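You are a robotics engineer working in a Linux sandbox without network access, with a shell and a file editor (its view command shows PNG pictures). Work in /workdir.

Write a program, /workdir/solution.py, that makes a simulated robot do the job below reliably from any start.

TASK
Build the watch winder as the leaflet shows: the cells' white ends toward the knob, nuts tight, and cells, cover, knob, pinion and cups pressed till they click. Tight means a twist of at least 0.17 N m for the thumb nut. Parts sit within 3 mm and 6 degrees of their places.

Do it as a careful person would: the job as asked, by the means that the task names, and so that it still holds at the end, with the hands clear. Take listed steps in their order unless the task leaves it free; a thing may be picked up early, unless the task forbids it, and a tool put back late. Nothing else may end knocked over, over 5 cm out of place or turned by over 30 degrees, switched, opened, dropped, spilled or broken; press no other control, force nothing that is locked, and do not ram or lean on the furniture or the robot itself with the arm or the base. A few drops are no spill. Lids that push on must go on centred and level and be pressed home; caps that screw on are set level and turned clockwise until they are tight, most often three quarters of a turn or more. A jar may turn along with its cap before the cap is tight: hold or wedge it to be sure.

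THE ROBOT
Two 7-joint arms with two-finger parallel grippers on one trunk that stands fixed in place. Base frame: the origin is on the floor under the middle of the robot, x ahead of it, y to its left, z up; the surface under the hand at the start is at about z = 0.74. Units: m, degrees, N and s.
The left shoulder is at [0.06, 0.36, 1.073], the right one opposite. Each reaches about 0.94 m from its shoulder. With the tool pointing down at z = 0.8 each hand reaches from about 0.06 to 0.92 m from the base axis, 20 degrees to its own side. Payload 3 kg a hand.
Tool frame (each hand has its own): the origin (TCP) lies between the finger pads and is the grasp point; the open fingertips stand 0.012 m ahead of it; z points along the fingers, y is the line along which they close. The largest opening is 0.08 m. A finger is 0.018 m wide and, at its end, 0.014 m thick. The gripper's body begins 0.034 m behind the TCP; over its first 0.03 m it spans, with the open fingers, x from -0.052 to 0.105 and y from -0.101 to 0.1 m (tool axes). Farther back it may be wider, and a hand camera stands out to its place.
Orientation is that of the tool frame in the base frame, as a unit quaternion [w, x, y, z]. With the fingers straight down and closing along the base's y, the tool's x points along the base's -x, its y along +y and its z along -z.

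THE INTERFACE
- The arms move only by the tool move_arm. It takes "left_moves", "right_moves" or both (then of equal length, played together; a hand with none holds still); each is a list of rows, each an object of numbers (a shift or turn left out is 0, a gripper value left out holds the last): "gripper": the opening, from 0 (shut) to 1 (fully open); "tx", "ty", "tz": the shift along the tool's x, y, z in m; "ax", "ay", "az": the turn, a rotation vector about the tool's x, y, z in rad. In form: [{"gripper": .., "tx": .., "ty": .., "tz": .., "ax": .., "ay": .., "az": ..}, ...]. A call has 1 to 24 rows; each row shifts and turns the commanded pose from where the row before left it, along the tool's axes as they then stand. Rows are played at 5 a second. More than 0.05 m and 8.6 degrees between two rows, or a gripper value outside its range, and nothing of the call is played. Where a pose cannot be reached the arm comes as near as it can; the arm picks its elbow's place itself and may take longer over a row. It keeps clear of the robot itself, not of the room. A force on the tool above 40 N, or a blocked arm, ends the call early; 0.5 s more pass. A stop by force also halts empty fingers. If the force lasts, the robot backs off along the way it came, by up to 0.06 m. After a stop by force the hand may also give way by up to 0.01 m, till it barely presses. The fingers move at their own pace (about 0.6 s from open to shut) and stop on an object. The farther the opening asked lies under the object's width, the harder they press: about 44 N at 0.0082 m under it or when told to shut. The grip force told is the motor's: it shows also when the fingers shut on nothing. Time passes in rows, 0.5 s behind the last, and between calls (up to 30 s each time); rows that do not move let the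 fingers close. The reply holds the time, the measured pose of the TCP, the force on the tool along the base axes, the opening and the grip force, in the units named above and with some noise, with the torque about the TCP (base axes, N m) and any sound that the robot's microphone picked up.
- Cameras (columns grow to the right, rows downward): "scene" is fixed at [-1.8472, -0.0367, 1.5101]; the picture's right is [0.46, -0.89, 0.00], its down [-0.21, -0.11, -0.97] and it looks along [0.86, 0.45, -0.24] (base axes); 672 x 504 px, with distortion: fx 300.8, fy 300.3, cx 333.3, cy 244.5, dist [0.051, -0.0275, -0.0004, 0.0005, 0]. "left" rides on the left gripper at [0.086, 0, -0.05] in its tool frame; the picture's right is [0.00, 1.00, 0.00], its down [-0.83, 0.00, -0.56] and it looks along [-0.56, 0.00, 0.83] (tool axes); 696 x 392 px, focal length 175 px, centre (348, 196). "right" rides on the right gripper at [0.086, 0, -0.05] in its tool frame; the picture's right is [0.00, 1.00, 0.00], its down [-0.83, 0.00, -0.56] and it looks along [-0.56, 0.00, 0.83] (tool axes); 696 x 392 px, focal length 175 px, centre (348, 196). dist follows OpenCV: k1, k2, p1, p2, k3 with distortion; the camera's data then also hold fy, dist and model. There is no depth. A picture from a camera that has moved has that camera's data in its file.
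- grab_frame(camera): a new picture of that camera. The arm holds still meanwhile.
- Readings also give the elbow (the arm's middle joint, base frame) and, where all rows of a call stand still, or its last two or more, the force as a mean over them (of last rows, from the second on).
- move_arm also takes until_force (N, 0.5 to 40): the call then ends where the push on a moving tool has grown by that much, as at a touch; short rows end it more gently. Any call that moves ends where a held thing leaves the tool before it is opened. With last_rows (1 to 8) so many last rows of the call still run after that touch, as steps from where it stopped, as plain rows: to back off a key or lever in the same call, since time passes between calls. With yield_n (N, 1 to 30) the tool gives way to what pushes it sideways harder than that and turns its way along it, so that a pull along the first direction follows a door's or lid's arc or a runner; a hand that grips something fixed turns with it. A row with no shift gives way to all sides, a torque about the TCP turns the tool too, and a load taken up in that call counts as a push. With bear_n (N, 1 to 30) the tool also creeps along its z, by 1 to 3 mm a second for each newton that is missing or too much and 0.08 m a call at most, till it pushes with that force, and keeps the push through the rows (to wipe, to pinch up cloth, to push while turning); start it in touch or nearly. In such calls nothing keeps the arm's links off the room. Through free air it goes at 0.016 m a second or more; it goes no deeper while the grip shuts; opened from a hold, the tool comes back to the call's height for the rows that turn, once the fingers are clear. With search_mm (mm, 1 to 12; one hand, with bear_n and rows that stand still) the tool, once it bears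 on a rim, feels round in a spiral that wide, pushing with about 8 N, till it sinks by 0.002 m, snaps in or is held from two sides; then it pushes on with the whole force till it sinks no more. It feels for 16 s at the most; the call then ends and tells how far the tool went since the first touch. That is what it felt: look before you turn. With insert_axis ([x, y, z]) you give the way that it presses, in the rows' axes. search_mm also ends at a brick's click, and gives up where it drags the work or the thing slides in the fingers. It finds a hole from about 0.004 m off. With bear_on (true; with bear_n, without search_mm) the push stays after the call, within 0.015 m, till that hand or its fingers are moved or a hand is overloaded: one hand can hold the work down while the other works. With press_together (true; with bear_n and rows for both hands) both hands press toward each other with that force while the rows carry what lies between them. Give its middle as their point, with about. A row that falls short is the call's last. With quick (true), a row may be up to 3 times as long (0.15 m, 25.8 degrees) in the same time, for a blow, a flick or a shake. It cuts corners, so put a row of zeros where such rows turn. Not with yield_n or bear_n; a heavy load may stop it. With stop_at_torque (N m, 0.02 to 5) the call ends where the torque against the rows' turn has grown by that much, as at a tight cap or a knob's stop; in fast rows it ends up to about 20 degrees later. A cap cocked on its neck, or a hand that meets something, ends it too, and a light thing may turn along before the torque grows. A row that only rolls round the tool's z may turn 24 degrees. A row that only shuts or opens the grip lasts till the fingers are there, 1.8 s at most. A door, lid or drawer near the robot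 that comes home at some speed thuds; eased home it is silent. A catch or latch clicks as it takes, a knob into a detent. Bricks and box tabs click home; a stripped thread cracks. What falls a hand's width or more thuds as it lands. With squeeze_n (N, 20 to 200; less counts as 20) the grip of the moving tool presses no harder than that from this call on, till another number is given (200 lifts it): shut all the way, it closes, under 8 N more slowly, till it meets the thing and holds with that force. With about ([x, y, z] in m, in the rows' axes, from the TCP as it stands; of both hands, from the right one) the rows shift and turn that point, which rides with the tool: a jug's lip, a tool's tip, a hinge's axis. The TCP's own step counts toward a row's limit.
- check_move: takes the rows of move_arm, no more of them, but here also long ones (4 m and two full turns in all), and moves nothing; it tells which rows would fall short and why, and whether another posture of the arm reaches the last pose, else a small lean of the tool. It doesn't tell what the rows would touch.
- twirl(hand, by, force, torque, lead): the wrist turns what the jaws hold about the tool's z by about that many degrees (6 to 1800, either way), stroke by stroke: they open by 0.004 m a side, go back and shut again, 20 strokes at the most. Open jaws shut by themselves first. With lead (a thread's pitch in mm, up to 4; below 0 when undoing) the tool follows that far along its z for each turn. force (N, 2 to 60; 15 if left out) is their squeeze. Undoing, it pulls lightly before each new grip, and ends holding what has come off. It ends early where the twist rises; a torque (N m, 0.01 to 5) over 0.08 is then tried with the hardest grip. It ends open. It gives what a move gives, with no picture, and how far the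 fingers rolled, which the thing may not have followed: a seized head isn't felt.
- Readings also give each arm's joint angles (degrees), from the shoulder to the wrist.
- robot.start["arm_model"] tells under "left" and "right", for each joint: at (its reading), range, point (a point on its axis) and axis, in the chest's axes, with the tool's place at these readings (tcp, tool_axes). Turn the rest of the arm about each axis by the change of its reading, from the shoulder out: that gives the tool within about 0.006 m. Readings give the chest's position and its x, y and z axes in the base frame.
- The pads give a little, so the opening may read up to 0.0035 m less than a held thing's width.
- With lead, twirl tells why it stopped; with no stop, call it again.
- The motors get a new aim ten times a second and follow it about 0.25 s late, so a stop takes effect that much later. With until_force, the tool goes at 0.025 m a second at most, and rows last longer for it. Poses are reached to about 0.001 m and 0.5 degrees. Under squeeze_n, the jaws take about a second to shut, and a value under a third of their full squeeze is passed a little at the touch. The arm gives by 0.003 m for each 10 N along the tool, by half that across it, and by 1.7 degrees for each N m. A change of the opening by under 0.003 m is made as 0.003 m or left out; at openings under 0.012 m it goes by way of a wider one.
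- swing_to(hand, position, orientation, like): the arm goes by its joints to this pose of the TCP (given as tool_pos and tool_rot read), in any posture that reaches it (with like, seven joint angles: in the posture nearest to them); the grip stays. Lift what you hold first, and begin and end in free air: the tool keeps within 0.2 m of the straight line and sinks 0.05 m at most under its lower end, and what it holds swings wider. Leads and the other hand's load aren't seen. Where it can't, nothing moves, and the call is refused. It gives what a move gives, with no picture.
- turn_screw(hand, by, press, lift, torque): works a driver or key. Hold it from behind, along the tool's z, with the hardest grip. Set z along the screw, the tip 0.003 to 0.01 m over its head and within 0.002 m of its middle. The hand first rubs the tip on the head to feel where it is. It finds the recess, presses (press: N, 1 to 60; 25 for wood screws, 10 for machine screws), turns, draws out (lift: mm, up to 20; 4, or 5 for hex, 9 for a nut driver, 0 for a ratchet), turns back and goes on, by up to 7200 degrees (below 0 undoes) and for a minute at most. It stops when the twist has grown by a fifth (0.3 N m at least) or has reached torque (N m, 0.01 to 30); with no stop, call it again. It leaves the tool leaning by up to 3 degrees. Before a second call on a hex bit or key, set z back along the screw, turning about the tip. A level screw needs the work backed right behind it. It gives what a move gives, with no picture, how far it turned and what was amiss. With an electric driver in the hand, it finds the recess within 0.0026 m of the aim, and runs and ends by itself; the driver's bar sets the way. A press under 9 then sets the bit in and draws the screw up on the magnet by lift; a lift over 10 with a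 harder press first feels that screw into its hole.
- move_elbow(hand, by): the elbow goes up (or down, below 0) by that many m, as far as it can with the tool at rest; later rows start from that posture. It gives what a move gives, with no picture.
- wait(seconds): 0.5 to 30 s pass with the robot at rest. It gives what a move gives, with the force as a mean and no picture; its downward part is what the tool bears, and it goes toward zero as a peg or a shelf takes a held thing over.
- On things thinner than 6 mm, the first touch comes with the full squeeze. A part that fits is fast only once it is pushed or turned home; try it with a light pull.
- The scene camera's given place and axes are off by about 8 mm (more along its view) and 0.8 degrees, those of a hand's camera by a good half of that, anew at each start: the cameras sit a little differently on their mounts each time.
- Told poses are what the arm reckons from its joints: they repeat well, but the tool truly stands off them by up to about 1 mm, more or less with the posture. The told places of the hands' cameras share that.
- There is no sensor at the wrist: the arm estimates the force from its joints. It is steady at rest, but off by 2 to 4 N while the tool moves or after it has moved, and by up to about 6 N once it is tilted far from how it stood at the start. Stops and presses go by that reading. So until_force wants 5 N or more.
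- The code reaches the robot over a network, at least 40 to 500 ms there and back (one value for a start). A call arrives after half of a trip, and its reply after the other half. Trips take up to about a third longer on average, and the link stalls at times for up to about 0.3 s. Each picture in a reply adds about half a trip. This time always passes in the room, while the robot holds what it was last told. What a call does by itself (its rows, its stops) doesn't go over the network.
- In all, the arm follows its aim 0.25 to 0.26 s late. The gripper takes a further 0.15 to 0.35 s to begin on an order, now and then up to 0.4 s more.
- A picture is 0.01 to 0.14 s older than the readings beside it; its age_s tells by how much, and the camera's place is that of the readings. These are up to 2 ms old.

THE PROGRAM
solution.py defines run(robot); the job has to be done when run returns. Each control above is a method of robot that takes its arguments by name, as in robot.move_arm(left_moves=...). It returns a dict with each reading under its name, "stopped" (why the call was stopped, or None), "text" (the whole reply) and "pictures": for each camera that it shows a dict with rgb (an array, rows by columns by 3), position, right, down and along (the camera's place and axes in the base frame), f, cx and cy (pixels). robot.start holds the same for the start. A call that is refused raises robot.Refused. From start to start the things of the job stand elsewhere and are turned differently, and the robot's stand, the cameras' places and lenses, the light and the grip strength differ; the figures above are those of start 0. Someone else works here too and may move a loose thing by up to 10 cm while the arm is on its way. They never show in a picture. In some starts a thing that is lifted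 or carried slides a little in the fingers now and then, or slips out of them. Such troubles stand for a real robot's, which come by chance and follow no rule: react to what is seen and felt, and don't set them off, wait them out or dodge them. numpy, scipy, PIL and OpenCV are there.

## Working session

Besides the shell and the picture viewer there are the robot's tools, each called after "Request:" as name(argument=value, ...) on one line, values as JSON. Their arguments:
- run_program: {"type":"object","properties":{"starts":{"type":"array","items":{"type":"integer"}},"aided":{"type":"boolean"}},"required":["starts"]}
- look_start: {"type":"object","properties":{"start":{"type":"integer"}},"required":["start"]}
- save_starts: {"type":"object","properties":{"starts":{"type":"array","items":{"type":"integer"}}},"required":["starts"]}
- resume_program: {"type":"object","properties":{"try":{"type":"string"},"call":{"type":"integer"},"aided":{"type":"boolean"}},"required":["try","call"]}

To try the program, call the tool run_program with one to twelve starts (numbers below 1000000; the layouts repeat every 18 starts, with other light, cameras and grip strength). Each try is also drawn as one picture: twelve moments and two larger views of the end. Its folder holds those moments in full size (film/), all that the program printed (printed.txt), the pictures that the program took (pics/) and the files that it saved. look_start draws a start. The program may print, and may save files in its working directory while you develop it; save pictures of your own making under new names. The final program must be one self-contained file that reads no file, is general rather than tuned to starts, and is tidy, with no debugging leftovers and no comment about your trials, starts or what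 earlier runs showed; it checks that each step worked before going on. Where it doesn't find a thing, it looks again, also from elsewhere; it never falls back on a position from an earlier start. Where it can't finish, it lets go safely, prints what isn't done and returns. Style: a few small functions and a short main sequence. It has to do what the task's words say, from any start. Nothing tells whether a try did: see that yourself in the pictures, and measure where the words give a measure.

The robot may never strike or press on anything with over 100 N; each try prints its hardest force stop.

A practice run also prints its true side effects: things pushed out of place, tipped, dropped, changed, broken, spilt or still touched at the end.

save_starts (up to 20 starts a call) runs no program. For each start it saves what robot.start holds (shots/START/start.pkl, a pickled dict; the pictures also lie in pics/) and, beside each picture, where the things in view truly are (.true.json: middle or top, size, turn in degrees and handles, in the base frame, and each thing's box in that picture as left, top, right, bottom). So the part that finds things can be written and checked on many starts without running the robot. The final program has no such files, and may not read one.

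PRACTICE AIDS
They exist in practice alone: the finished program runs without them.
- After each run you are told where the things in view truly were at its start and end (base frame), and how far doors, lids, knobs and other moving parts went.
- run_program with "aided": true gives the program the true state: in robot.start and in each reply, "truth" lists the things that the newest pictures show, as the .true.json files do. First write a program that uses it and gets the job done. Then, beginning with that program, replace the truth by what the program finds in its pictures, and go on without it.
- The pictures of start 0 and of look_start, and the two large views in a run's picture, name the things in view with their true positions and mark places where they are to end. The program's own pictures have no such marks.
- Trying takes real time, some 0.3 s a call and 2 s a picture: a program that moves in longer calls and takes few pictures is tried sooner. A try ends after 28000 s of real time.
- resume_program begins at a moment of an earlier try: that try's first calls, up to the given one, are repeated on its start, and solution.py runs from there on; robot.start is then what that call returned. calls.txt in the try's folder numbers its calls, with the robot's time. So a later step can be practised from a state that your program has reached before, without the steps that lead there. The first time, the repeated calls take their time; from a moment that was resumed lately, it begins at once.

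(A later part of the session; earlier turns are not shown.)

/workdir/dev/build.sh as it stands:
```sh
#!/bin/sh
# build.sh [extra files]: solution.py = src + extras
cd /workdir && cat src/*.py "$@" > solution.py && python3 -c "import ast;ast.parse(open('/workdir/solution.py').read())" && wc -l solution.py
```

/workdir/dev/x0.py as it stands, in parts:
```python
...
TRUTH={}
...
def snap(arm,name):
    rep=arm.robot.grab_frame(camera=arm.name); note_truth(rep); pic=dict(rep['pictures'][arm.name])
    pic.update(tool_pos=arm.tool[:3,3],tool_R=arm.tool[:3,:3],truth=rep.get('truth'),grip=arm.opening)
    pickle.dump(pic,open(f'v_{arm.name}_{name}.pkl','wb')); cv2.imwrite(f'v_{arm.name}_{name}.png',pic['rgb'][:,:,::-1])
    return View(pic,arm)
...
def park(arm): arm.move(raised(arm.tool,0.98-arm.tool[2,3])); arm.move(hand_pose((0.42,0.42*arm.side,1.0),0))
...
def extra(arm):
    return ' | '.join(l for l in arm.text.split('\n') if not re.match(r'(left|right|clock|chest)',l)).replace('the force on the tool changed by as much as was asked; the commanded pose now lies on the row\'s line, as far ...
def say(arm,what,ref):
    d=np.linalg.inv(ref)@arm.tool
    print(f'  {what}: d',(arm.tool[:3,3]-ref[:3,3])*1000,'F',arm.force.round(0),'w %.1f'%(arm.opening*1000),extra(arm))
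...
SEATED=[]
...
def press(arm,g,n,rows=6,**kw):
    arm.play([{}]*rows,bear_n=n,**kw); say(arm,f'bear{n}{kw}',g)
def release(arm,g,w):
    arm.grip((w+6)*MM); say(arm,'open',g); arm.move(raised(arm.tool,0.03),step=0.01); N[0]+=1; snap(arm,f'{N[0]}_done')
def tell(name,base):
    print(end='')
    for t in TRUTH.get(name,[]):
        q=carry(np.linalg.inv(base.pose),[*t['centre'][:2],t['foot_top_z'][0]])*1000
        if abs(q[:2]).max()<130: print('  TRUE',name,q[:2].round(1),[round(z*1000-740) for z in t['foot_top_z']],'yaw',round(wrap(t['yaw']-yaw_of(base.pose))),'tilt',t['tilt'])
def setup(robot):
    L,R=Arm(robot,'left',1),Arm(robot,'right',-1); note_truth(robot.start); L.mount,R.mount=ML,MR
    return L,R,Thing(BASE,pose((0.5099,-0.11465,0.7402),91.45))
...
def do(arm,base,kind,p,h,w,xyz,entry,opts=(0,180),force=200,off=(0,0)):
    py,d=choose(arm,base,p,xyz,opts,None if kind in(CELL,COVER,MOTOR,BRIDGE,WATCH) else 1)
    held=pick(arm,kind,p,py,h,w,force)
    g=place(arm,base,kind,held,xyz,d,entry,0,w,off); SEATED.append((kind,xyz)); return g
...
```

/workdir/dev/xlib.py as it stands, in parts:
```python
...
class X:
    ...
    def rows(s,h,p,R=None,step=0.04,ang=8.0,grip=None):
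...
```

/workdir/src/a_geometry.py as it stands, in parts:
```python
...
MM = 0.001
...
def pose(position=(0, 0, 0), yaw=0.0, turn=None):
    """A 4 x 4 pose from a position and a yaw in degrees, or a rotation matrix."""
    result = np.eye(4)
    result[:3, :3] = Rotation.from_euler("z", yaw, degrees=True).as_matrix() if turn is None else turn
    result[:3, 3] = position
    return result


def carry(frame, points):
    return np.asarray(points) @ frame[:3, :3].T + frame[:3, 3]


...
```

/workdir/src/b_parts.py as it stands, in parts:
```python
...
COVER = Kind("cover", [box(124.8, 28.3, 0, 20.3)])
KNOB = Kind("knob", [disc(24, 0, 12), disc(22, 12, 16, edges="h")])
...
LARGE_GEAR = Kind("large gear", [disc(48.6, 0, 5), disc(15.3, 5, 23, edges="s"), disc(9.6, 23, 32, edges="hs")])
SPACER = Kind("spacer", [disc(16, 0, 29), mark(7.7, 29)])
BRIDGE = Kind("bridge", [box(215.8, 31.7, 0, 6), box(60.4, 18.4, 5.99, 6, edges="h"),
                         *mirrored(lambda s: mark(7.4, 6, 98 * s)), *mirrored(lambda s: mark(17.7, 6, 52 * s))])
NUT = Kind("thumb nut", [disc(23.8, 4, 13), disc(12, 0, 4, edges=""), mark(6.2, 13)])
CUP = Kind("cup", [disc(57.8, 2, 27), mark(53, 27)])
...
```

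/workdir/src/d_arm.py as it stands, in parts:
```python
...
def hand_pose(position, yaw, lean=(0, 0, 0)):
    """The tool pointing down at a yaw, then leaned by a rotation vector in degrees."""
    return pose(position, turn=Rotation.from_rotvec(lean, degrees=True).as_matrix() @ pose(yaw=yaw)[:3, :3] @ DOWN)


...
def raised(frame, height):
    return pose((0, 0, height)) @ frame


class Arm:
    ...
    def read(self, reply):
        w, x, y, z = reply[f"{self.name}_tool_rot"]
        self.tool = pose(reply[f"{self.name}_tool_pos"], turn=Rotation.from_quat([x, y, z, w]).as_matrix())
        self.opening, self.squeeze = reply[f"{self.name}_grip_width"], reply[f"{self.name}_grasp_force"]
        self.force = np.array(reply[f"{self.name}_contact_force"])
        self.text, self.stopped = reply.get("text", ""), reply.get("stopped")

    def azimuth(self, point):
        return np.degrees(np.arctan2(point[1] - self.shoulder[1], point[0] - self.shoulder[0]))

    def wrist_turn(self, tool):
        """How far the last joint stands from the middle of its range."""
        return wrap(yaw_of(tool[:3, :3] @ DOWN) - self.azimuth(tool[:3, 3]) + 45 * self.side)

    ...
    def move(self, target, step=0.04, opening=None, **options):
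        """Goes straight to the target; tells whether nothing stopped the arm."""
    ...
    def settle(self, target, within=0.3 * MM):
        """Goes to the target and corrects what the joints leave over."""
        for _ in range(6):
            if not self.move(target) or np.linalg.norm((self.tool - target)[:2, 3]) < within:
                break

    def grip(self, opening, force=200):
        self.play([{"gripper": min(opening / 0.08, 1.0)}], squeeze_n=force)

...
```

```bash
cd /workdir
grep -n grab runs/015_start16/calls.txt | tail -7; sed -n 84,89p runs/015_start16/log.txt | cut -c1-120
cat > dev/x2.py <<'EOF'
def run(robot):
    L,R,base=setup(robot); park(L); base.pose=pose((0.5105,-0.1153,0.7402),91.8)
    SEATED.extend([(COVER,(0,-38,22)),(KNOB,(86,-38,22)),(LARGE_GEAR,(52,20,36)),(LARGE_GEAR,(-52,20,36)),(SPACER,(98,20,22))])
    g=do(R,base,SPACER,pose((0.335,0.278,0.74)),27,16,(-98,20,22),50,off=(1,-1));  press(R,g,8,6,search_mm=4); R.move(raised(g,-0.003),step=0.002,until_force=6); say(R,'down',g); release(R,g,16); tell('spacer',base)
    g=do(R,base,BRIDGE,pose((0.374,-0.053,0.754),-74),8,32,(0,20,51),20); press(R,g,8,8); release(R,g,32); tell('brass bridge',base)
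    g=do(R,base,NUT,pose((0.53,-0.418,0.74)),14,24,(-98,20,57),14); press(R,g,6,8)
    R.read(robot.twirl(hand='right',by=360,force=20,torque=0.25,lead=1.0)); say(R,'twirl',g); snap(R,'tw'); tell('thumb nut',base)
    R.read(robot.twirl(hand='right',by=1800,force=20,torque=0.25,lead=1.0)); say(R,'twirl',g); snap(R,'tw2'); tell('thumb nut',base)
EOF
dev/build.sh dev/x0.py dev/x2.py
```

```text
329:329 414.9 s grab_frame
343:343 431.9 s grab_frame
350:350 443.0 s grab_frame
354:354 447.2 s grab_frame
356:356 449.1 s grab_frame
370:370 464.9 s grab_frame
379:379 493.3 s grab_frame
440.4 l [487.6 -17.8 788.3] yaw -88.2 j [ 59.  33. -17. 121.  19.  29. -60.] el [ 202.  168. 1296.] F [ 1. -0.  0.] w 15
441.6 l [487.7 -17.9 788.3] yaw -87.7 j [ 59.  33. -17. 121.  19.  29. -60.] el [ 202.  167. 1295.] F [ 1. -1.  0.] w 22
443.0 l [487.2 -17.3 818.8] yaw -87.7 j [ 60.  29. -18. 122.  17.  32. -58.] el [ 191.  181. 1312.] F [ 0.  1. -1.] w 22
444.1 l [487.4 -17.5 879.8] yaw -87.7 j [ 62.  21. -21. 123.  12.  38. -55.] el [ 173.  210. 1340.] F [ 0. -1. -1.] w 22
446.2 l [375.4 202.3 878.9] yaw -61.6 j [ 56. -12. -34. 165. -15.  26. -24.] el [ 100.  382. 1396.] F [ 0. -1.  0.] w 79
447.2 l [375.8 202.8 820.6] yaw -61.8 j [ 62.   4. -33. 164.   9.  13. -42.] el [ 142.  301. 1384.] F [-0.  0. -1.] w 79
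467 solution.py
```

Request:
resume_program(try="015_start16", call=351, aided=true)

```text
start 16: the program ran to its end; ended at 628 s after 84 calls; force stops 0; side effects: none; picture: runs/016_start16/film.png
truly, at the start (base frame, m): winder base middle [0.51, -0.115, 0.775], turned 92.0 degrees; motor middle [0.608, 0.137, 0.759], turned -22.0 degrees; large gear middle [0.631, 0.353, 0.756], turned -141.0 degrees; spacer middle [0.493, 0.48, 0.754], turned 82.0 degrees; large gear middle [0.625, 0.239, 0.756], turned 171.0 degrees; brass bridge middle [0.374, -0.053, 0.757], turned -74.0 degrees; gold watch middle [0.586, -0.299, 0.758], turned 24.0 degrees; silver watch middle [0.636, -0.096, 0.758], turned -66.0 degrees; cell middle [0.474, 0.386, 0.747], turned -32.0 degrees; cell middle [0.462, 0.166, 0.747], turned 34.0 degrees; cell cover middle [0.506, 0.286, 0.75], turned -97.0 degrees; watch cup middle [0.44, -0.439, 0.754], turned 83.0 degrees; thumb nut middle [0.53, -0.418, 0.747], turned 136.0 degrees; speed knob middle [0.686, -0.361, 0.748], turned -25.0 degrees; leaflet middle [0.805, -0.032, 0.873], turned -93.0 degrees; bridge rest middle [0.374, -0.053, 0.747], turned -74.0 degrees
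truly, at the end (base frame, m): winder base middle [0.511, -0.115, 0.775], turned 92.0 degrees; motor middle [0.491, -0.116, 0.767], turned 92.0 degrees; small gear middle [0.49, -0.098, 0.783], turned -90.0 degrees; large gear middle [0.489, -0.064, 0.792], turned 176.0 degrees; spacer middle [0.488, -0.018, 0.776], turned 22.0 degrees; small gear middle [0.491, -0.134, 0.783], turned 27.0 degrees; large gear middle [0.492, -0.168, 0.792], turned 137.0 degrees; spacer middle [0.494, -0.214, 0.776], turned 90.0 degrees; brass bridge middle [0.491, -0.116, 0.794], turned 92.0 degrees; gold watch middle [0.586, -0.299, 0.758], turned 24.0 degrees; silver watch middle [0.636, -0.096, 0.758], turned -66.0 degrees; cell cover middle [0.549, -0.114, 0.773], turned 92.0 degrees; red pinion middle [0.491, -0.116, 0.782], turned 14.0 degrees; thumb nut middle [0.334, -0.234, 0.747], turned -1.0 degrees; watch cup middle [0.44, -0.439, 0.754], turned 83.0 degrees; thumb nut middle [0.494, -0.214, 0.806], turned -24.0 degrees
spacer fit 0.82 [-0.16 -0.31 -0.63 -0.    0.    0.  ]
  grip: d [0.36 0.61 0.3 ] F [-1.  1. -0.] w 15.3 
  base 0.75 [ 0.87 -0.47 -0.02  0.    0.    0.04] inhand 0.93 [ 0.17 -0.14 -0.05  0.    0.05  0.  ]
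  above: d [ 0.05  0.   53.42] F [-2.  1.  0.] w 15.3 
  touch: d [ 0.35  0.3  47.22] F [-1.  2. -1.] w 15.3 stopped in row 5 (right hand): TOUCH
  bear8{'search_mm': 4}: d [-0.95 -1.3  -0.48] F [-2.  2.  1.] w 15.3 the right tool went since the first touch: [-0.001, -0.0011, -0.0471] | stopped in row 6 (right hand): it sank and bears again, or is held from two sides; the commanded pose is now the measured one
  down: d [-0.85 -1.2  -0.48] F [-1.  2. -0.] w 15.3 stopped in row 2 (right hand): TOUCH
  open: d [-0.85 -1.2  -0.48] F [-1.  2. -0.] w 22.4 
  TRUE spacer [97.1 19.8] [22, 51] yaw -70 tilt 0
  TRUE spacer [-99.   19.1] [22, 51] yaw -2 tilt 0
bridge fit 0.96 [ 0.64  0.01 -0.39  0.    0.    0.  ]
  grip: d [-0.58 -0.39  0.  ] F [-1.  1. -1.] w 31.7 
  base 1.0 [-0.66  0.51 -0.01  0.    0.   -0.04] inhand 0.82 [-0.45  0.21  0.09 -0.06  0.09  0.02]
  above: d [ 0.25 -0.   23.23] F [-0.  2. -3.] w 31.7 
  touch: d [ 0.35 -0.1  -0.17] F [-1.  1. -4.] w 31.7 stopped in row 14 (right hand): TOUCH
  bear8{}: d [ 0.45  0.2  -0.37] F [-3.  0.  4.] w 31.7 
  open: d [ 0.35  0.1  -0.27] F [-2.  0. -1.] w 37.7 
  TRUE brass bridge [-0.3 19.5] [51, 57] yaw 0 tilt 0
thumb nut fit 0.93 [-0.8  -0.09 -0.13 -0.   -0.   -0.  ]
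  grip: d [0.   0.19 0.1 ] F [-1.  2. -2.] w 22.9 
  base 0.91 [ 0.38  0.02 -0.03  0.   -0.    0.32] inhand 0.92 [ 0.92  0.36 -0.01 -0.02  0.02 -0.  ]
  above: d [-0.05 -0.13 16.16] F [-1. -1. -1.] w 22.9 
  touch: d [-0.15 -0.13  5.66] F [-2. -0.  0.] w 22.6 stopped in row 7 (right hand): TOUCH
  bear6{}: d [-0.15 -0.13  5.56] F [-4. -1.  6.] w 22.6 
  twirl: d [ 0.05 -0.33  4.56] F [-1.  2. -2.] w 35.9 fingers rolled: 360.0 | strokes: 3
  TRUE thumb nut [-97.6  20. ] [62, 75] yaw 104 tilt 0
  twirl: d [-0.25 -0.83  1.56] F [-1.  1. -1.] w 35.9 fingers rolled: 940.0 | strokes: 6
  TRUE thumb nut [-98.6  20.1] [59, 72] yaw -116 tilt 0
```

```bash
cd /workdir && tail -2 runs/016_start16/calls.txt
cat > dev/x2.py <<'EOF'
def run(robot):
    L,R,base=setup(robot); base.pose=pose((0.5108,-0.1156,0.7402),91.9)
    SEATED.extend([(COVER,(0,-38,22)),(KNOB,(86,-38,22)),(LARGE_GEAR,(52,20,36)),(LARGE_GEAR,(-52,20,36)),(SPACER,(98,20,22)),(SPACER,(-98,20,22)),(BRIDGE,(0,20,51)),(NUT,(-98,20,57))])
    g=hand_pose(carry(base.pose,np.array([-98,20,57+14])*MM),0)
    def tighten(g):
        for k in range(5):
            R.read(robot.twirl(hand='right',by=1800,force=20,torque=0.25,lead=1.0)); say(R,'twirl',g)
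            if R.stopped: break
        snap(R,'tw2'); tell('thumb nut',base)
    tighten(g)
    R.move(raised(R.tool,0.03),step=0.01)
    g=do(R,base,NUT,pose((0.334,-0.234,0.74)),14,24,(98,20,57),14,off=(1,0.5)); press(R,g,6,6,search_mm=3); tighten(g)
    R.move(raised(R.tool,0.03),step=0.01)
EOF
dev/build.sh dev/x0.py dev/x2.py
```

```text
434 627.5 s twirl
435 627.5 s grab_frame
472 solution.py
```

Request:
resume_program(try="016_start16", call=434, aided=true)

```text
start 16: the program ran to its end; ended at 1068 s after 32 calls; force stops 0; side effects: none; picture: runs/017_start16/film.png
truly, at the start (base frame, m): winder base middle [0.51, -0.115, 0.775], turned 92.0 degrees; motor middle [0.608, 0.137, 0.759], turned -22.0 degrees; large gear middle [0.631, 0.353, 0.756], turned -141.0 degrees; spacer middle [0.493, 0.48, 0.754], turned 82.0 degrees; large gear middle [0.625, 0.239, 0.756], turned 171.0 degrees; brass bridge middle [0.374, -0.053, 0.757], turned -74.0 degrees; gold watch middle [0.586, -0.299, 0.758], turned 24.0 degrees; silver watch middle [0.636, -0.096, 0.758], turned -66.0 degrees; cell middle [0.474, 0.386, 0.747], turned -32.0 degrees; cell middle [0.462, 0.166, 0.747], turned 34.0 degrees; cell cover middle [0.506, 0.286, 0.75], turned -97.0 degrees; watch cup middle [0.44, -0.439, 0.754], turned 83.0 degrees; thumb nut middle [0.53, -0.418, 0.747], turned 136.0 degrees; speed knob middle [0.686, -0.361, 0.748], turned -25.0 degrees; leaflet middle [0.805, -0.032, 0.873], turned -93.0 degrees; bridge rest middle [0.374, -0.053, 0.747], turned -74.0 degrees
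truly, at the end (base frame, m): winder base middle [0.509, -0.115, 0.775], turned 93.0 degrees; motor middle [0.489, -0.116, 0.767], turned 93.0 degrees; small gear middle [0.488, -0.098, 0.783], turned -89.0 degrees; large gear middle [0.486, -0.064, 0.792], turned 177.0 degrees; spacer middle [0.484, -0.018, 0.776], turned 23.0 degrees; small gear middle [0.49, -0.134, 0.783], turned 28.0 degrees; large gear middle [0.492, -0.168, 0.792], turned 138.0 degrees; spacer middle [0.494, -0.214, 0.776], turned 91.0 degrees; brass bridge middle [0.489, -0.116, 0.794], turned 93.0 degrees; gold watch middle [0.586, -0.299, 0.758], turned 24.0 degrees; silver watch middle [0.636, -0.096, 0.758], turned -66.0 degrees; cell cover middle [0.547, -0.113, 0.773], turned 93.0 degrees; red pinion middle [0.489, -0.116, 0.782], turned 14.0 degrees; thumb nut middle [0.484, -0.018, 0.803], turned 3.0 degrees; watch cup middle [0.44, -0.439, 0.754], turned 83.0 degrees; thumb nut middle [0.494, -0.214, 0.803], turned -180.0 degrees
  twirl: d [-0.36 -0.69  0.4 ] F [-1.  1. -0.] w 35.9 fingers rolled: 897.0 | strokes: 7
  twirl: d [-0.76 -0.49  0.5 ] F [-0.  1. -1.] w 35.9 fingers rolled: 29.0 | strokes: 2 | stopped: the twist at the wrist rose to the torque asked for
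  TRUE thumb nut [-97.8  20.1] [57, 70] yaw 87 tilt 0
thumb nut fit 0.97 [-0.32  0.33 -0.86  0.   -0.   -0.  ]
  grip: d [-0.68  0.27  0.3 ] F [-2.  2. -1.] w 22.6 
  base 1.0 [-0.19  0.58 -0.01 -0.    0.   -0.13] inhand 0.96 [ 0.64  0.04 -0.07  0.01 -0.01  0.01]
  above: d [-0.08 -0.22 16.82] F [-0.  0. -1.] w 22.6 
  touch: d [-0.38 -0.92  5.92] F [-0.  1. -1.] w 22.6 stopped in row 7 (right hand): TOUCH
  bear6{'search_mm': 3}: d [-0.38 -1.02  5.82] F [-0.  1. -1.] w 22.6 the right tool went since the first touch: [0.0, -0.0001, -0.0001] | stopped in row 6 (right hand): it sank and bears again, or is held from two sides; the commanded pose is now the measured one
  twirl: d [-0.68 -1.12  2.52] F [ 0.  1. -1.] w 35.9 fingers rolled: 1090.0 | strokes: 7
  twirl: d [-0.18 -1.12  0.52] F [-0.  1. -2.] w 35.9 fingers rolled: 900.0 | strokes: 6
  twirl: d [-3.48 -2.22  3.62] F [-2.  1. -1.] w 35.9 fingers rolled: 720.0 | strokes: 6
  twirl: d [-3.28 -1.22  6.42] F [-2.  1. -2.] w 36.4 fingers rolled: 811.0 | strokes: 7
  twirl: d [-3.78 -0.52  6.02] F [-0.  2. -1.] w 35.4 fingers rolled: 398.0 | strokes: 7 | stopped: the twist at the wrist rose to the torque asked for
  TRUE thumb nut [98.6 23.2] [57, 70] yaw -89 tilt 0
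  TRUE thumb nut [-97.6  19.3] [57, 70] yaw 88 tilt 0
```

```bash
cd /workdir
tail -14 runs/017_start16/calls.txt
cat > dev/x2.py <<'EOF'
def run(robot):
    L,R,base=setup(robot); c=R.tool[:3,3].copy(); mid=R.azimuth(c)+45
    def roll(deg,step=24,**kw):
        n=int(np.ceil(abs(deg)/step)); y0=R.wrist_turn(R.tool)
        rep=robot.move_arm(right_moves=[dict(az=float(np.radians(deg/n)),tz=(deg/n/360*MM if R.opening<0.025 else 0))]*n,**kw); R.read(rep)
        print(f'roll {deg} got {y0-R.wrist_turn(R.tool):.1f}',((R.tool[:3,3]-c)*1000).round(1),R.force.round(0),rep['right_ft_torque'],'w %.1f'%(R.opening*1000),extra(R)[:150],rep['clock'])
    for k in range(10):
        R.grip(0.030); R.settle(hand_pose((*c[:2],R.tool[2,3]),mid+140)); R.grip(0,200)
        roll(280,stop_at_torque=0.1)
        if R.stopped: break
    R.grip(0.030); R.settle(hand_pose((*c[:2],R.tool[2,3]),mid+140)); R.grip(0,200)
    for k in range(14): roll(6,6)
    snap(R,'a'); print([t for t in TRUTH['thumb nut']+TRUTH['winder base']])
EOF
dev/build.sh dev/x0.py dev/x2.py
```

```text
453 737.0 s grab_frame
454 737.9 s move_arm
455 738.6 s move_arm
456 739.4 s move_arm
457 740.2 s move_arm
458 742.1 s move_arm
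459 746.1 s move_arm
460 808.6 s twirl
461 869.3 s twirl
462 929.5 s twirl
463 1007.3 s twirl
464 1066.5 s twirl
465 1066.5 s grab_frame
466 1068.0 s move_arm
472 solution.py
```

Request:
resume_program(try="017_start16", call=459, aided=true)

```text
start 16: the program ran to its end; ended at 771 s after 24 calls; force stops 0; side effects: winder nut0 is still touched; picture: runs/018_start16/film.png
truly, at the start (base frame, m): winder base middle [0.51, -0.115, 0.775], turned 92.0 degrees; motor middle [0.608, 0.137, 0.759], turned -22.0 degrees; large gear middle [0.631, 0.353, 0.756], turned -141.0 degrees; spacer middle [0.493, 0.48, 0.754], turned 82.0 degrees; large gear middle [0.625, 0.239, 0.756], turned 171.0 degrees; brass bridge middle [0.374, -0.053, 0.757], turned -74.0 degrees; gold watch middle [0.586, -0.299, 0.758], turned 24.0 degrees; silver watch middle [0.636, -0.096, 0.758], turned -66.0 degrees; cell middle [0.474, 0.386, 0.747], turned -32.0 degrees; cell middle [0.462, 0.166, 0.747], turned 34.0 degrees; cell cover middle [0.506, 0.286, 0.75], turned -97.0 degrees; watch cup middle [0.44, -0.439, 0.754], turned 83.0 degrees; thumb nut middle [0.53, -0.418, 0.747], turned 136.0 degrees; speed knob middle [0.686, -0.361, 0.748], turned -25.0 degrees; leaflet middle [0.805, -0.032, 0.873], turned -93.0 degrees; bridge rest middle [0.374, -0.053, 0.747], turned -74.0 degrees
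truly, at the end (base frame, m): winder base middle [0.51, -0.116, 0.775], turned 92.0 degrees; motor middle [0.491, -0.116, 0.767], turned 92.0 degrees; small gear middle [0.49, -0.098, 0.783], turned -90.0 degrees; large gear middle [0.489, -0.064, 0.792], turned 176.0 degrees; spacer middle [0.487, -0.018, 0.776], turned 22.0 degrees; small gear middle [0.491, -0.134, 0.783], turned 27.0 degrees; large gear middle [0.492, -0.168, 0.792], turned 137.0 degrees; brass bridge middle [0.491, -0.116, 0.794], turned 92.0 degrees; gold watch middle [0.586, -0.299, 0.758], turned 24.0 degrees; silver watch middle [0.636, -0.096, 0.758], turned -66.0 degrees; cell cover middle [0.548, -0.114, 0.773], turned 92.0 degrees; red pinion middle [0.491, -0.116, 0.782], turned 14.0 degrees; thumb nut middle [0.487, -0.018, 0.809], turned -127.0 degrees; speed knob middle [0.545, -0.028, 0.77], turned 18.0 degrees; bridge rest middle [0.374, -0.053, 0.747], turned -74.0 degrees; cell rest middle [0.39, 0.195, 0.746], turned -90.0 degrees
roll 280 got 63.8 [0.  0.1 0.1] [ 0. -1. -2.] [-0.07, -0.19, 0.19] w 22.9 stopped in row 5 (right hand): the torque grew by the amount asked; the commanded pose is now the measured one 754.0
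roll 6 got 6.2 [0.1 0.  0. ] [ 0.  0. -1.] [-0.08, -0.02, 0.13] w 23.1  761.1
roll 6 got 5.9 [0. 0. 0.] [-0.  0. -1.] [-0.08, -0.07, 0.22] w 23.1  762.0
roll 6 got 5.8 [0. 0. 0.] [-0.  0. -0.] [-0.1, -0.06, 0.1] w 23.1  762.8
roll 6 got 6.2 [0. 0. 0.] [-0.  1. -0.] [-0.02, -0.27, 0.11] w 23.1  763.5
roll 6 got 6.0 [ 0.   0.  -0.1] [-1.  0. -1.] [0.04, 0.03, 0.02] w 23.1  764.3
roll 6 got 6.1 [ 0.   0.  -0.1] [-2.  1. -1.] [-0.15, -0.26, -0.01] w 23.1  765.1
roll 6 got 5.7 [ 0.   0.  -0.1] [-0.  0. -0.] [-0.17, -0.19, -0.02] w 23.1  765.9
roll 6 got 6.3 [ 0.   0.  -0.1] [-0.  1. -2.] [-0.21, 0.0, 0.08] w 23.1  766.7
roll 6 got 5.7 [ 0.   0.1 -0.2] [-1.  1. -1.] [0.05, -0.05, 0.15] w 23.1  767.4
roll 6 got 6.2 [ 0.   0.1 -0.2] [-1.  1. -2.] [-0.07, -0.23, 0.13] w 23.1  768.2
roll 6 got 5.8 [ 0.   0.1 -0.2] [-1.  1. -2.] [-0.14, -0.22, 0.18] w 23.1  769.0
roll 6 got 5.9 [ 0.1  0.1 -0.2] [-1.  1. -2.] [-0.11, -0.19, 0.13] w 23.1  769.8
roll 6 got 6.1 [ 0.1  0.1 -0.2] [-0. -0. -1.] [0.1, -0.15, 0.03] w 23.1  770.5
roll 6 got 6.1 [ 0.1  0.1 -0.3] [-2.  1. -0.] [0.01, -0.15, 0.06] w 23.1  771.3
[{'name': 'thumb nut', 'centre': [0.487, -0.018, 0.809], 'size': [0.024, 0.024, 0.013], 'yaw': -127.0, 'tilt': 0, 'foot_top_z': [0.803, 0.816]}, {'name': 'winder base', 'centre': [0.51, -0.116, 0.775], 'size': [0.224, 0.11, 0.07], 'yaw': 92.0, 'tilt': 0, 'foot_top_z': [0.74, 0.81]}]
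```

```bash
cd /workdir; cut -c1-220 runs/018_start16/printed.txt | head -12
```

```text
roll 280 got 63.8 [0.  0.1 0.1] [ 0. -1. -2.] [-0.07, -0.19, 0.19] w 22.9 stopped in row 5 (right hand): the torque grew by the amount asked; the commanded pose is now the measured one 754.0
roll 6 got 6.2 [0.1 0.  0. ] [ 0.  0. -1.] [-0.08, -0.02, 0.13] w 23.1  761.1
roll 6 got 5.9 [0. 0. 0.] [-0.  0. -1.] [-0.08, -0.07, 0.22] w 23.1  762.0
roll 6 got 5.8 [0. 0. 0.] [-0.  0. -0.] [-0.1, -0.06, 0.1] w 23.1  762.8
roll 6 got 6.2 [0. 0. 0.] [-0.  1. -0.] [-0.02, -0.27, 0.11] w 23.1  763.5
roll 6 got 6.0 [ 0.   0.  -0.1] [-1.  0. -1.] [0.04, 0.03, 0.02] w 23.1  764.3
roll 6 got 6.1 [ 0.   0.  -0.1] [-2.  1. -1.] [-0.15, -0.26, -0.01] w 23.1  765.1
roll 6 got 5.7 [ 0.   0.  -0.1] [-0.  0. -0.] [-0.17, -0.19, -0.02] w 23.1  765.9
roll 6 got 6.3 [ 0.   0.  -0.1] [-0.  1. -2.] [-0.21, 0.0, 0.08] w 23.1  766.7
roll 6 got 5.7 [ 0.   0.1 -0.2] [-1.  1. -1.] [0.05, -0.05, 0.15] w 23.1  767.4
roll 6 got 6.2 [ 0.   0.1 -0.2] [-1.  1. -2.] [-0.07, -0.23, 0.13] w 23.1  768.2
roll 6 got 5.8 [ 0.   0.1 -0.2] [-1.  1. -2.] [-0.14, -0.22, 0.18] w 23.1  769.0
```

```bash
cd /workdir; ls -l --time-style=full-iso runs/017_start16 runs/018_start16 | awk '{print $7,$9}' | cut -c1-8,19- | tr '\n' ' '
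cat > dev/x2.py <<'EOF'
import time
def run(robot):
    L,R,base=setup(robot); c=R.tool[:3,3].copy(); mid=R.azimuth(c)+45; t0=time.time()
    def roll(deg,step=24,still=0,**kw):
        n=int(np.ceil(abs(deg)/step)); y0=R.wrist_turn(R.tool)
        rep=robot.move_arm(right_moves=[dict(az=float(np.radians(deg/n)),tz=(deg/n/360*MM if R.opening<0.025 else 0))]*n+[{}]*still,**kw); R.read(rep)
        print(f'roll {deg} got {y0-R.wrist_turn(R.tool):.1f}',((R.tool[:3,3]-c)*1000).round(1),R.force.round(0),rep['right_ft_torque'][2],'w %.1f'%(R.opening*1000),extra(R)[:60],rep['clock'],round(time.time()-t0))
    print([robot.wait(seconds=2)['right_ft_torque'][2] for k in range(4)],[robot.move_arm(right_moves=[{}]*10)['right_ft_torque'][2] for k in range(4)])
    for k in range(10):
        R.grip(0.030); R.settle(hand_pose((*c[:2],R.tool[2,3]),mid+140)); R.grip(0,200)
        roll(280,stop_at_torque=0.3)
        if R.stopped: break
    snap(R,'a'); print([(t['centre'],t['yaw']) for t in TRUTH['thumb nut']+TRUTH['winder base']])
    R.grip(0.030); R.settle(hand_pose((*c[:2],R.tool[2,3]),mid+140)); R.grip(0,200)
    for k in range(10): roll(3,3,still=6)
    snap(R,'a'); print([(t['centre'],t['yaw']) for t in TRUTH['thumb nut']+TRUTH['winder base']])
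EOF
dev/build.sh dev/x0.py dev/x2.py
```

```text
    00:00:00 calls.txt 04:39:00 film 00:00:00 film.png 04:38:27 log.txt 04:38:25 pics 04:38:25 printed.txt 04:03:48 solution.py 04:19:11 v_right_1_over.pkl 04:19:11 v_right_1_over.png 04:38:25 v_right_tw2.pkl 04:38:25 v_right_tw2.png       00:00:00 calls.txt 05:00:22 film 00:00:00 film.png 04:59:01 log.txt 04:59:02 pics 04:59:03 printed.txt 04:48:49 solution.py 04:59:03 v_right_a.pkl 04:59:03 v_right_a.png 475 solution.py
```

Request:
resume_program(try="017_start16", call=459, aided=true)

```text
start 16: the program ran to its end; ended at 807 s after 37 calls; force stops 0; side effects: winder nut0 is still touched; picture: runs/019_start16/film.png
truly, at the start (base frame, m): winder base middle [0.51, -0.115, 0.775], turned 92.0 degrees; motor middle [0.608, 0.137, 0.759], turned -22.0 degrees; large gear middle [0.631, 0.353, 0.756], turned -141.0 degrees; spacer middle [0.493, 0.48, 0.754], turned 82.0 degrees; large gear middle [0.625, 0.239, 0.756], turned 171.0 degrees; brass bridge middle [0.374, -0.053, 0.757], turned -74.0 degrees; gold watch middle [0.586, -0.299, 0.758], turned 24.0 degrees; silver watch middle [0.636, -0.096, 0.758], turned -66.0 degrees; cell middle [0.474, 0.386, 0.747], turned -32.0 degrees; cell middle [0.462, 0.166, 0.747], turned 34.0 degrees; cell cover middle [0.506, 0.286, 0.75], turned -97.0 degrees; watch cup middle [0.44, -0.439, 0.754], turned 83.0 degrees; thumb nut middle [0.53, -0.418, 0.747], turned 136.0 degrees; speed knob middle [0.686, -0.361, 0.748], turned -25.0 degrees; leaflet middle [0.805, -0.032, 0.873], turned -93.0 degrees; bridge rest middle [0.374, -0.053, 0.747], turned -74.0 degrees
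truly, at the end (base frame, m): winder base middle [0.51, -0.116, 0.775], turned 92.0 degrees; motor middle [0.491, -0.116, 0.767], turned 92.0 degrees; small gear middle [0.49, -0.098, 0.783], turned -90.0 degrees; large gear middle [0.489, -0.064, 0.792], turned 176.0 degrees; spacer middle [0.487, -0.018, 0.776], turned 22.0 degrees; small gear middle [0.491, -0.134, 0.783], turned 27.0 degrees; large gear middle [0.492, -0.168, 0.792], turned 137.0 degrees; spacer middle [0.494, -0.214, 0.776], turned 90.0 degrees; brass bridge middle [0.491, -0.116, 0.794], turned 92.0 degrees; gold watch middle [0.586, -0.299, 0.758], turned 24.0 degrees; silver watch middle [0.636, -0.096, 0.758], turned -66.0 degrees; cell cover middle [0.548, -0.114, 0.773], turned 92.0 degrees; red pinion middle [0.491, -0.116, 0.782], turned 14.0 degrees; thumb nut middle [0.487, -0.018, 0.809], turned -74.0 degrees; watch cup middle [0.44, -0.439, 0.754], turned 83.0 degrees; thumb nut middle [0.494, -0.214, 0.803], turned 179.0 degrees
[0.09, 0.09, 0.09, 0.09] [0.1, 0.1, 0.1, 0.09]
roll 280 got 64.0 [ 0.3 -0.1  0.7] [-2.  1. -0.] 0.11 w 22.9 stopped in row 4 (right hand): the torque grew by the amount 779.0 119
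[([0.487, -0.018, 0.809], -45.0), ([0.51, -0.115, 0.775], 92.0)]
roll 3 got 2.8 [ 0.2 -0.2  0.7] [ 0.  1. -2.] 0.18 w 23.1  789.5 145
roll 3 got 3.3 [ 0.2 -0.2  0.7] [ 2.  1. -0.] 0.05 w 23.1  791.5 154
roll 3 got 2.6 [ 0.2 -0.2  0.7] [ 0.  0. -1.] 0.15 w 23.1  793.5 162
roll 3 got 3.2 [ 0.2 -0.2  0.7] [-0.  0. -2.] 0.17 w 23.1  795.4 171
roll 3 got 3.1 [ 0.2 -0.2  0.7] [-0.  1. -2.] 0.24 w 23.1  797.4 181
roll 3 got 2.7 [ 0.2 -0.2  0.7] [-0.  0. -1.] 0.06 w 23.1  799.4 188
roll 3 got 3.0 [ 0.2 -0.2  0.6] [ 0.  1. -2.] 0.04 w 23.1  801.4 199
roll 3 got 3.1 [ 0.2 -0.2  0.6] [ 0.  1. -0.] 0.26 w 23.1  803.3 207
roll 3 got 3.0 [ 0.2 -0.2  0.6] [ 0.  1. -1.] 0.11 w 23.1  805.3 216
roll 3 got 3.0 [ 0.2 -0.2  0.6] [ 0.  1. -1.] 0.08 w 23.1  807.3 225
[([0.487, -0.018, 0.809], -74.0), ([0.494, -0.214, 0.803], 179.0), ([0.51, -0.116, 0.775], 92.0)]
```

```bash
cd /workdir; cut -c1-200 runs/019_start16/printed.txt | head -8
```

```text
[0.09, 0.09, 0.09, 0.09] [0.1, 0.1, 0.1, 0.09]
roll 280 got 64.0 [ 0.3 -0.1  0.7] [-2.  1. -0.] 0.11 w 22.9 stopped in row 4 (right hand): the torque grew by the amount 779.0 119
[([0.487, -0.018, 0.809], -45.0), ([0.51, -0.115, 0.775], 92.0)]
roll 3 got 2.8 [ 0.2 -0.2  0.7] [ 0.  1. -2.] 0.18 w 23.1  789.5 145
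roll 3 got 3.3 [ 0.2 -0.2  0.7] [ 2.  1. -0.] 0.05 w 23.1  791.5 154
roll 3 got 2.6 [ 0.2 -0.2  0.7] [ 0.  0. -1.] 0.15 w 23.1  793.5 162
roll 3 got 3.2 [ 0.2 -0.2  0.7] [-0.  0. -2.] 0.17 w 23.1  795.4 171
roll 3 got 3.1 [ 0.2 -0.2  0.7] [-0.  1. -2.] 0.24 w 23.1  797.4 181
```

```bash
cd /workdir && for r in 006_start0 006_start1 006_start2 006_start3 006_start4 006_start5 009_start16 013_start16 014_start16 015_start16 016_start16; do echo $r $(ls -l --time-style=+%H:%M:%S runs/$r/solution.py | awk '{print $6}') $(ls -ltr --time-style=+%H:%M:%S runs/$r/v_*.pkl | awk '{print $6}' | tr '\n' ' ' | cut -c1-150) end $(ls -l --time-style=+%H:%M:%S runs/$r/printed.txt | awk '{print $6}') ; done; grep grab runs/016_start16/calls.txt | tail -22 | awk '{print $2}' | tr '\n' ' '; nproc; uptime; ps aux --sort=-%cpu | head -5 | cut -c1-150
```

```text
006_start0 01:10:16 01:10:26 01:10:30 01:10:34 01:10:39 01:10:47 01:10:52 01:10:59 01:11:03 01:11:06 01:11:12 01:11:17 01:11:21 01:11:26 01:11:34 01:11:39 01:11:43 01:11: end 01:10:16
006_start1 01:10:41 01:10:52 01:10:58 01:11:02 01:11:07 01:11:16 01:11:21 01:11:27 01:11:32 01:11:36 01:11:43 01:11:48 01:11:53 01:11:59 01:12:10 01:12:15 01:12:21 01:12: end 01:10:42
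006_start2 01:10:11 01:10:21 01:10:25 01:10:29 01:10:33 01:10:41 01:10:47 01:10:53 01:10:59 01:11:02 01:11:08 01:11:12 01:11:17 01:11:21 01:11:30 01:11:35 01:11:40 01:11: end 01:10:12
006_start3 01:10:16 01:10:24 01:10:28 01:10:32 01:10:36 01:10:46 01:10:52 01:10:59 01:11:04 01:11:07 01:11:15 01:11:19 01:11:23 01:11:27 01:11:34 01:11:38 01:11:43 01:11: end 01:10:16
006_start4 01:10:47 01:10:58 01:11:02 01:11:06 01:11:10 01:11:18 01:11:23 01:11:29 01:11:33 01:11:36 01:11:42 01:11:46 01:11:50 01:11:54 01:12:03 01:12:09 01:12:14 01:12: end 01:10:47
006_start5 01:10:17 01:10:26 01:10:31 01:10:36 01:10:41 01:10:51 01:10:59 01:11:04 01:11:09 01:11:13 01:11:20 01:11:24 01:11:29 01:11:33 01:11:41 01:11:47 01:11:52 01:11: end 01:10:17
009_start16 02:47:03 02:47:22 02:47:27 02:47:32 02:47:36 02:47:39 02:47:42 02:47:46 02:47:50 02:48:05 02:48:10 02:48:15 02:48:19 02:48:21 02:48:24 02:48:29 02:48:35 02:48: end 02:50:08
013_start16 03:08:50 03:09:39 03:10:13 03:10:42 03:11:12 03:11:45 03:12:28 03:13:18 end 03:13:18
014_start16 03:22:40 03:27:35 03:27:57 03:28:34 03:29:13 03:29:46 03:30:12 03:30:17 03:30:56 03:31:34 03:32:21 03:33:16 end 03:33:13
015_start16 03:35:38 03:42:36 03:42:52 03:43:24 03:44:19 03:44:53 03:45:19 03:45:40 03:47:03 end 03:47:03
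016_start16 03:52:03 03:55:31 03:55:57 03:56:20 03:56:39 03:56:57 03:58:03 04:00:59 end 04:00:59
367.4 371.9 373.2 388.1 407.7 413.7 414.9 431.9 443.0 454.9 456.2 471.3 484.9 489.2 490.4 509.3 520.2 526.1 527.3 540.7 566.6 627.5 2
 05:42:24 up  7:37,  0 users,  load average: 0.00, 0.01, 0.00
USER       PID %CPU %MEM    VSZ   RSS TTY      STAT START   TIME COMMAND
agent     3597  3.5  0.0   5652  2828 ?        S    05:42   0:00 bash /dev/fd/3
root         1  0.2  0.3  65164 12936 ?        S<Ll Jan02   1:12 /process_api --firecracker-init --addr 0.0.0.0:2024 --max-ws-buffer-size 32768 --bloc
root      3571  0.0  0.0      0     0 ?        I    05:39   0:00 [kworker/1:0-events]
```

```bash
cd /workdir
cat > dev/x2.py <<'EOF'
import time
def run(robot):
    L,R,base=setup(robot); c=R.tool[:3,3].copy(); mid=R.azimuth(c)+45; t0=time.time(); base.pose=pose((0.5106,-0.1156,0.7402),91.9)
    SEATED.extend([(COVER,(0,-38,22)),(KNOB,(86,-38,22)),(LARGE_GEAR,(52,20,36)),(LARGE_GEAR,(-52,20,36)),(SPACER,(98,20,22)),(SPACER,(-98,20,22)),(BRIDGE,(0,20,51)),(NUT,(-98,20,57)),(NUT,(98,20,57))])
    def call(what,rows,**kw):
        y0=R.wrist_turn(R.tool); rep=robot.move_arm(right_moves=rows,**kw); R.read(rep)
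        print(f'{what} got {y0-R.wrist_turn(R.tool):.1f}',((R.tool[:3,3]-c)*1000).round(1),R.force.round(0),rep['right_ft_torque'][2],'w %.1f'%(R.opening*1000),R.squeeze,extra(R)[:60],rep['clock'],round(time.time()-t0))
    def truth(): snap(R,'a'); print([(t['centre'],t['yaw']) for t in TRUTH['thumb nut']+TRUTH['winder base']])
    a=float(np.radians(23.9))
    R.grip(0.030); R.settle(hand_pose((*c[:2],R.tool[2,3]),mid-120))
    for k in range(9):
        call('stroke',[dict(az=-a)]*10+[dict(gripper=0)]+[dict(az=a,tz=23.9/360*MM)]*10+[{}]*3,squeeze_n=25)
        R.grip(0.030)
        if k>=6: truth()
    call('back',[dict(az=-a)]*10+[dict(gripper=0)]+[{}]*3,squeeze_n=200)
    for k in range(6): call('hard',[dict(az=a/4)]*2+[{}]*3)
    R.grip(0.030); truth()
    R.move(raised(R.tool,0.03),step=0.01); R.move(raised(R.tool,0.05))
    g=do(R,base,CUP,pose((0.44,-0.439,0.74)),24,58,(52,20,59),10); press(R,g,28,16); release(R,g,58); tell('watch cup',base)
    g=do(R,base,CUP,pose((0.31,-0.307,0.74)),24,58,(-52,20,59),10,off=(1,1)); press(R,g,28,6,search_mm=3); release(R,g,58); tell('watch cup',base)
EOF
sed -i 's/0\.88/0.90/g' dev/x0.py
sed -i 's/(0.31,-0.307,0.74)),24,58,(-52,20,59),10,off=(1,1)); press(R,g,28,6,search_mm=3); release(R,g,58)/(0.31,-0.307,0.74)),24,58,(-52,20,59),10,off=(1,1)); press(L,g,28,6,search_mm=3); release(L,g,58)/; s/    g=do(R,base,CUP,pose((0.31/    park(R); g=do(L,base,CUP,pose((0.31/' dev/x2.py
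dev/build.sh dev/x0.py dev/x2.py; tail -3 dev/x2.py
```

```text
479 solution.py
    R.move(raised(R.tool,0.03),step=0.01); R.move(raised(R.tool,0.05))
    g=do(R,base,CUP,pose((0.44,-0.439,0.74)),24,58,(52,20,59),10); press(R,g,28,16); release(R,g,58); tell('watch cup',base)
    park(R); g=do(L,base,CUP,pose((0.31,-0.307,0.74)),24,58,(-52,20,59),10,off=(1,1)); press(L,g,28,6,search_mm=3); release(L,g,58); tell('watch cup',base)
```

Request:
resume_program(try="017_start16", call=459, aided=true)

```text
start 16: the program ran to its end; ended at 915 s after 89 calls; force stops 0; side effects: none; picture: runs/020_start16/film.png
truly, at the start (base frame, m): winder base middle [0.51, -0.115, 0.775], turned 92.0 degrees; motor middle [0.608, 0.137, 0.759], turned -22.0 degrees; large gear middle [0.631, 0.353, 0.756], turned -141.0 degrees; spacer middle [0.493, 0.48, 0.754], turned 82.0 degrees; large gear middle [0.625, 0.239, 0.756], turned 171.0 degrees; brass bridge middle [0.374, -0.053, 0.757], turned -74.0 degrees; gold watch middle [0.586, -0.299, 0.758], turned 24.0 degrees; silver watch middle [0.636, -0.096, 0.758], turned -66.0 degrees; cell middle [0.474, 0.386, 0.747], turned -32.0 degrees; cell middle [0.462, 0.166, 0.747], turned 34.0 degrees; cell cover middle [0.506, 0.286, 0.75], turned -97.0 degrees; watch cup middle [0.44, -0.439, 0.754], turned 83.0 degrees; thumb nut middle [0.53, -0.418, 0.747], turned 136.0 degrees; speed knob middle [0.686, -0.361, 0.748], turned -25.0 degrees; leaflet middle [0.805, -0.032, 0.873], turned -93.0 degrees; bridge rest middle [0.374, -0.053, 0.747], turned -74.0 degrees
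truly, at the end (base frame, m): winder base middle [0.51, -0.115, 0.775], turned 92.0 degrees; motor middle [0.49, -0.116, 0.767], turned 92.0 degrees; small gear middle [0.489, -0.098, 0.783], turned -90.0 degrees; large gear middle [0.488, -0.064, 0.792], turned 176.0 degrees; small gear middle [0.491, -0.134, 0.783], turned 27.0 degrees; large gear middle [0.492, -0.168, 0.792], turned 137.0 degrees; spacer middle [0.494, -0.214, 0.776], turned 90.0 degrees; brass bridge middle [0.49, -0.116, 0.794], turned 92.0 degrees; gold watch middle [0.586, -0.299, 0.758], turned 24.0 degrees; silver watch middle [0.636, -0.096, 0.758], turned -66.0 degrees; cell cover middle [0.548, -0.114, 0.773], turned 92.0 degrees; red pinion middle [0.49, -0.116, 0.782], turned 14.0 degrees; thumb nut middle [0.486, -0.018, 0.803], turned -18.0 degrees; watch cup middle [0.488, -0.064, 0.813], turned 142.0 degrees; thumb nut middle [0.494, -0.214, 0.803], turned -179.0 degrees; watch cup middle [0.31, -0.307, 0.754], turned 48.0 degrees
.21 w 23.1 22.1  757.6 29
stroke got 0.2 [ 0.1 -0.2 -1.7] [ 0.  1. -1.] 0.12 w 23.1 21.6  765.3 51
stroke got 0.3 [-0.3  0.3 -2.2] [-2.  2.  1.] 0.21 w 23.1 22.1  772.6 73
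stroke got -0.4 [ 0.1 -0.4 -3.4] [-2.  1. -1.] 0.14 w 23.1 21.9  780.9 100
stroke got 0.0 [ 0.  -0.2 -4.6] [-2.  0. -3.] 0.27 w 23.1 22.7  788.4 124
stroke got -0.2 [-0.1 -0.1 -6.1] [-1.  3. -1.] 0.0 w 23.4 22.1  796.0 149
stroke got 0.1 [ 0.4 -0.4 -6.6] [-2.  2. -0.] -0.11 w 23.4 22.5  803.8 174
[([0.487, -0.018, 0.805], 148.0), ([0.494, -0.214, 0.803], 179.0), ([0.51, -0.116, 0.775], 92.0)]
stroke got -0.1 [ 0.3 -0.2 -8.2] [-2.  1. -1.] 0.33 w 23.1 22.0  811.3 207
[([0.487, -0.018, 0.804], -89.0), ([0.494, -0.214, 0.803], 179.0), ([0.51, -0.116, 0.775], 92.0)]
stroke got 0.4 [ 0.3 -0.2 -8.2] [-3.  1.  1.] 0.18 w 22.9 21.0  819.1 257
[([0.487, -0.018, 0.803], 38.0), ([0.494, -0.214, 0.803], 180.0), ([0.51, -0.116, 0.775], 92.0)]
back got -239.2 [ 0.4  0.3 -8. ] [2. 1. 0.] 0.29 w 22.9 33.5  824.2 306
hard got 11.7 [ 0.4  0.2 -8. ] [ 2.  5. -0.] 0.21 w 22.9 33.5  825.8 319
hard got 11.8 [ 0.4  0.1 -8.1] [2. 2. 2.] 0.32 w 22.9 33.3  827.4 331
hard got 12.0 [ 0.1  0.1 -8.2] [-1.  0.  3.] 0.21 w 22.9 33.3  829.0 346
hard got 12.0 [ 0.1  0.1 -8.2] [-1.  0.  1.] 0.11 w 22.9 32.8  830.6 365
hard got 12.0 [ 0.   0.  -8.3] [-2.  1. -0.] 0.27 w 23.1 32.5  832.1 391
hard got 12.1 [-0.2 -0.2 -8.3] [-1.  0.  2.] 0.2 w 23.1 32.5  833.7 416
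[([0.486, -0.018, 0.803], -18.0), ([0.51, -0.115, 0.775], 92.0)]
cup fit 0.88 [-0.03  0.32 -0.59  0.   -0.    0.  ]
  grip: d [-0.27 -0.12 -0.3 ] F [ 0. -0. -1.] w 57.2 
  base 1.0 [-0.11  0.94 -0.01  0.    0.    0.14] inhand 0.65 [-0.3  -0.26 -0.29  0.08 -0.17  0.05]
  above: d [-0.13  0.18 12.81] F [-2.  2. -2.] w 57.2 
  touch: d [-0.03  0.68  1.11] F [-1.  0. -2.] w 57.2 stopped in row 9 (right hand): TOUCH
  bear28{}: d [ 0.47  0.98 -0.39] F [-9. -6. 26.] w 57.2 heard: snap
  open: d [ 0.27  0.88 -0.49] F [-1.  1. -2.] w 64.2 
  TRUE watch cup [52.5 19.8] [59, 86] yaw 50 tilt 0
cup fit 0.86 [ 0.23  0.26 -1.27 -0.   -0.    0.  ]
  grip: d [-13.43  44.94 150.5 ] F [ 0.  1. -0.] w 0.0 
  base 0.99 [ 0.46 -0.62  0.02 -0.   -0.    0.01] inhand 0.16 [ 1.1   0.17 -0.03 -0.    0.04 -0.  ]
  above: d [-0.09 -0.02 13.26] F [-0.  0. -1.] w 0.0 
  touch: d [ 0.01  0.08 -3.64] F [-1. -0. -0.] w 0.0 
  bear28{'search_mm': 3}: d [  0.01  -0.32 -83.54] F [1. 0. 0.] w 0.0 
  open: d [  0.01  -0.32 -83.54] F [1. 0. 0.] w 63.7 
  TRUE watch cup [52.  20.4] [59, 86] yaw 50 tilt 0
```

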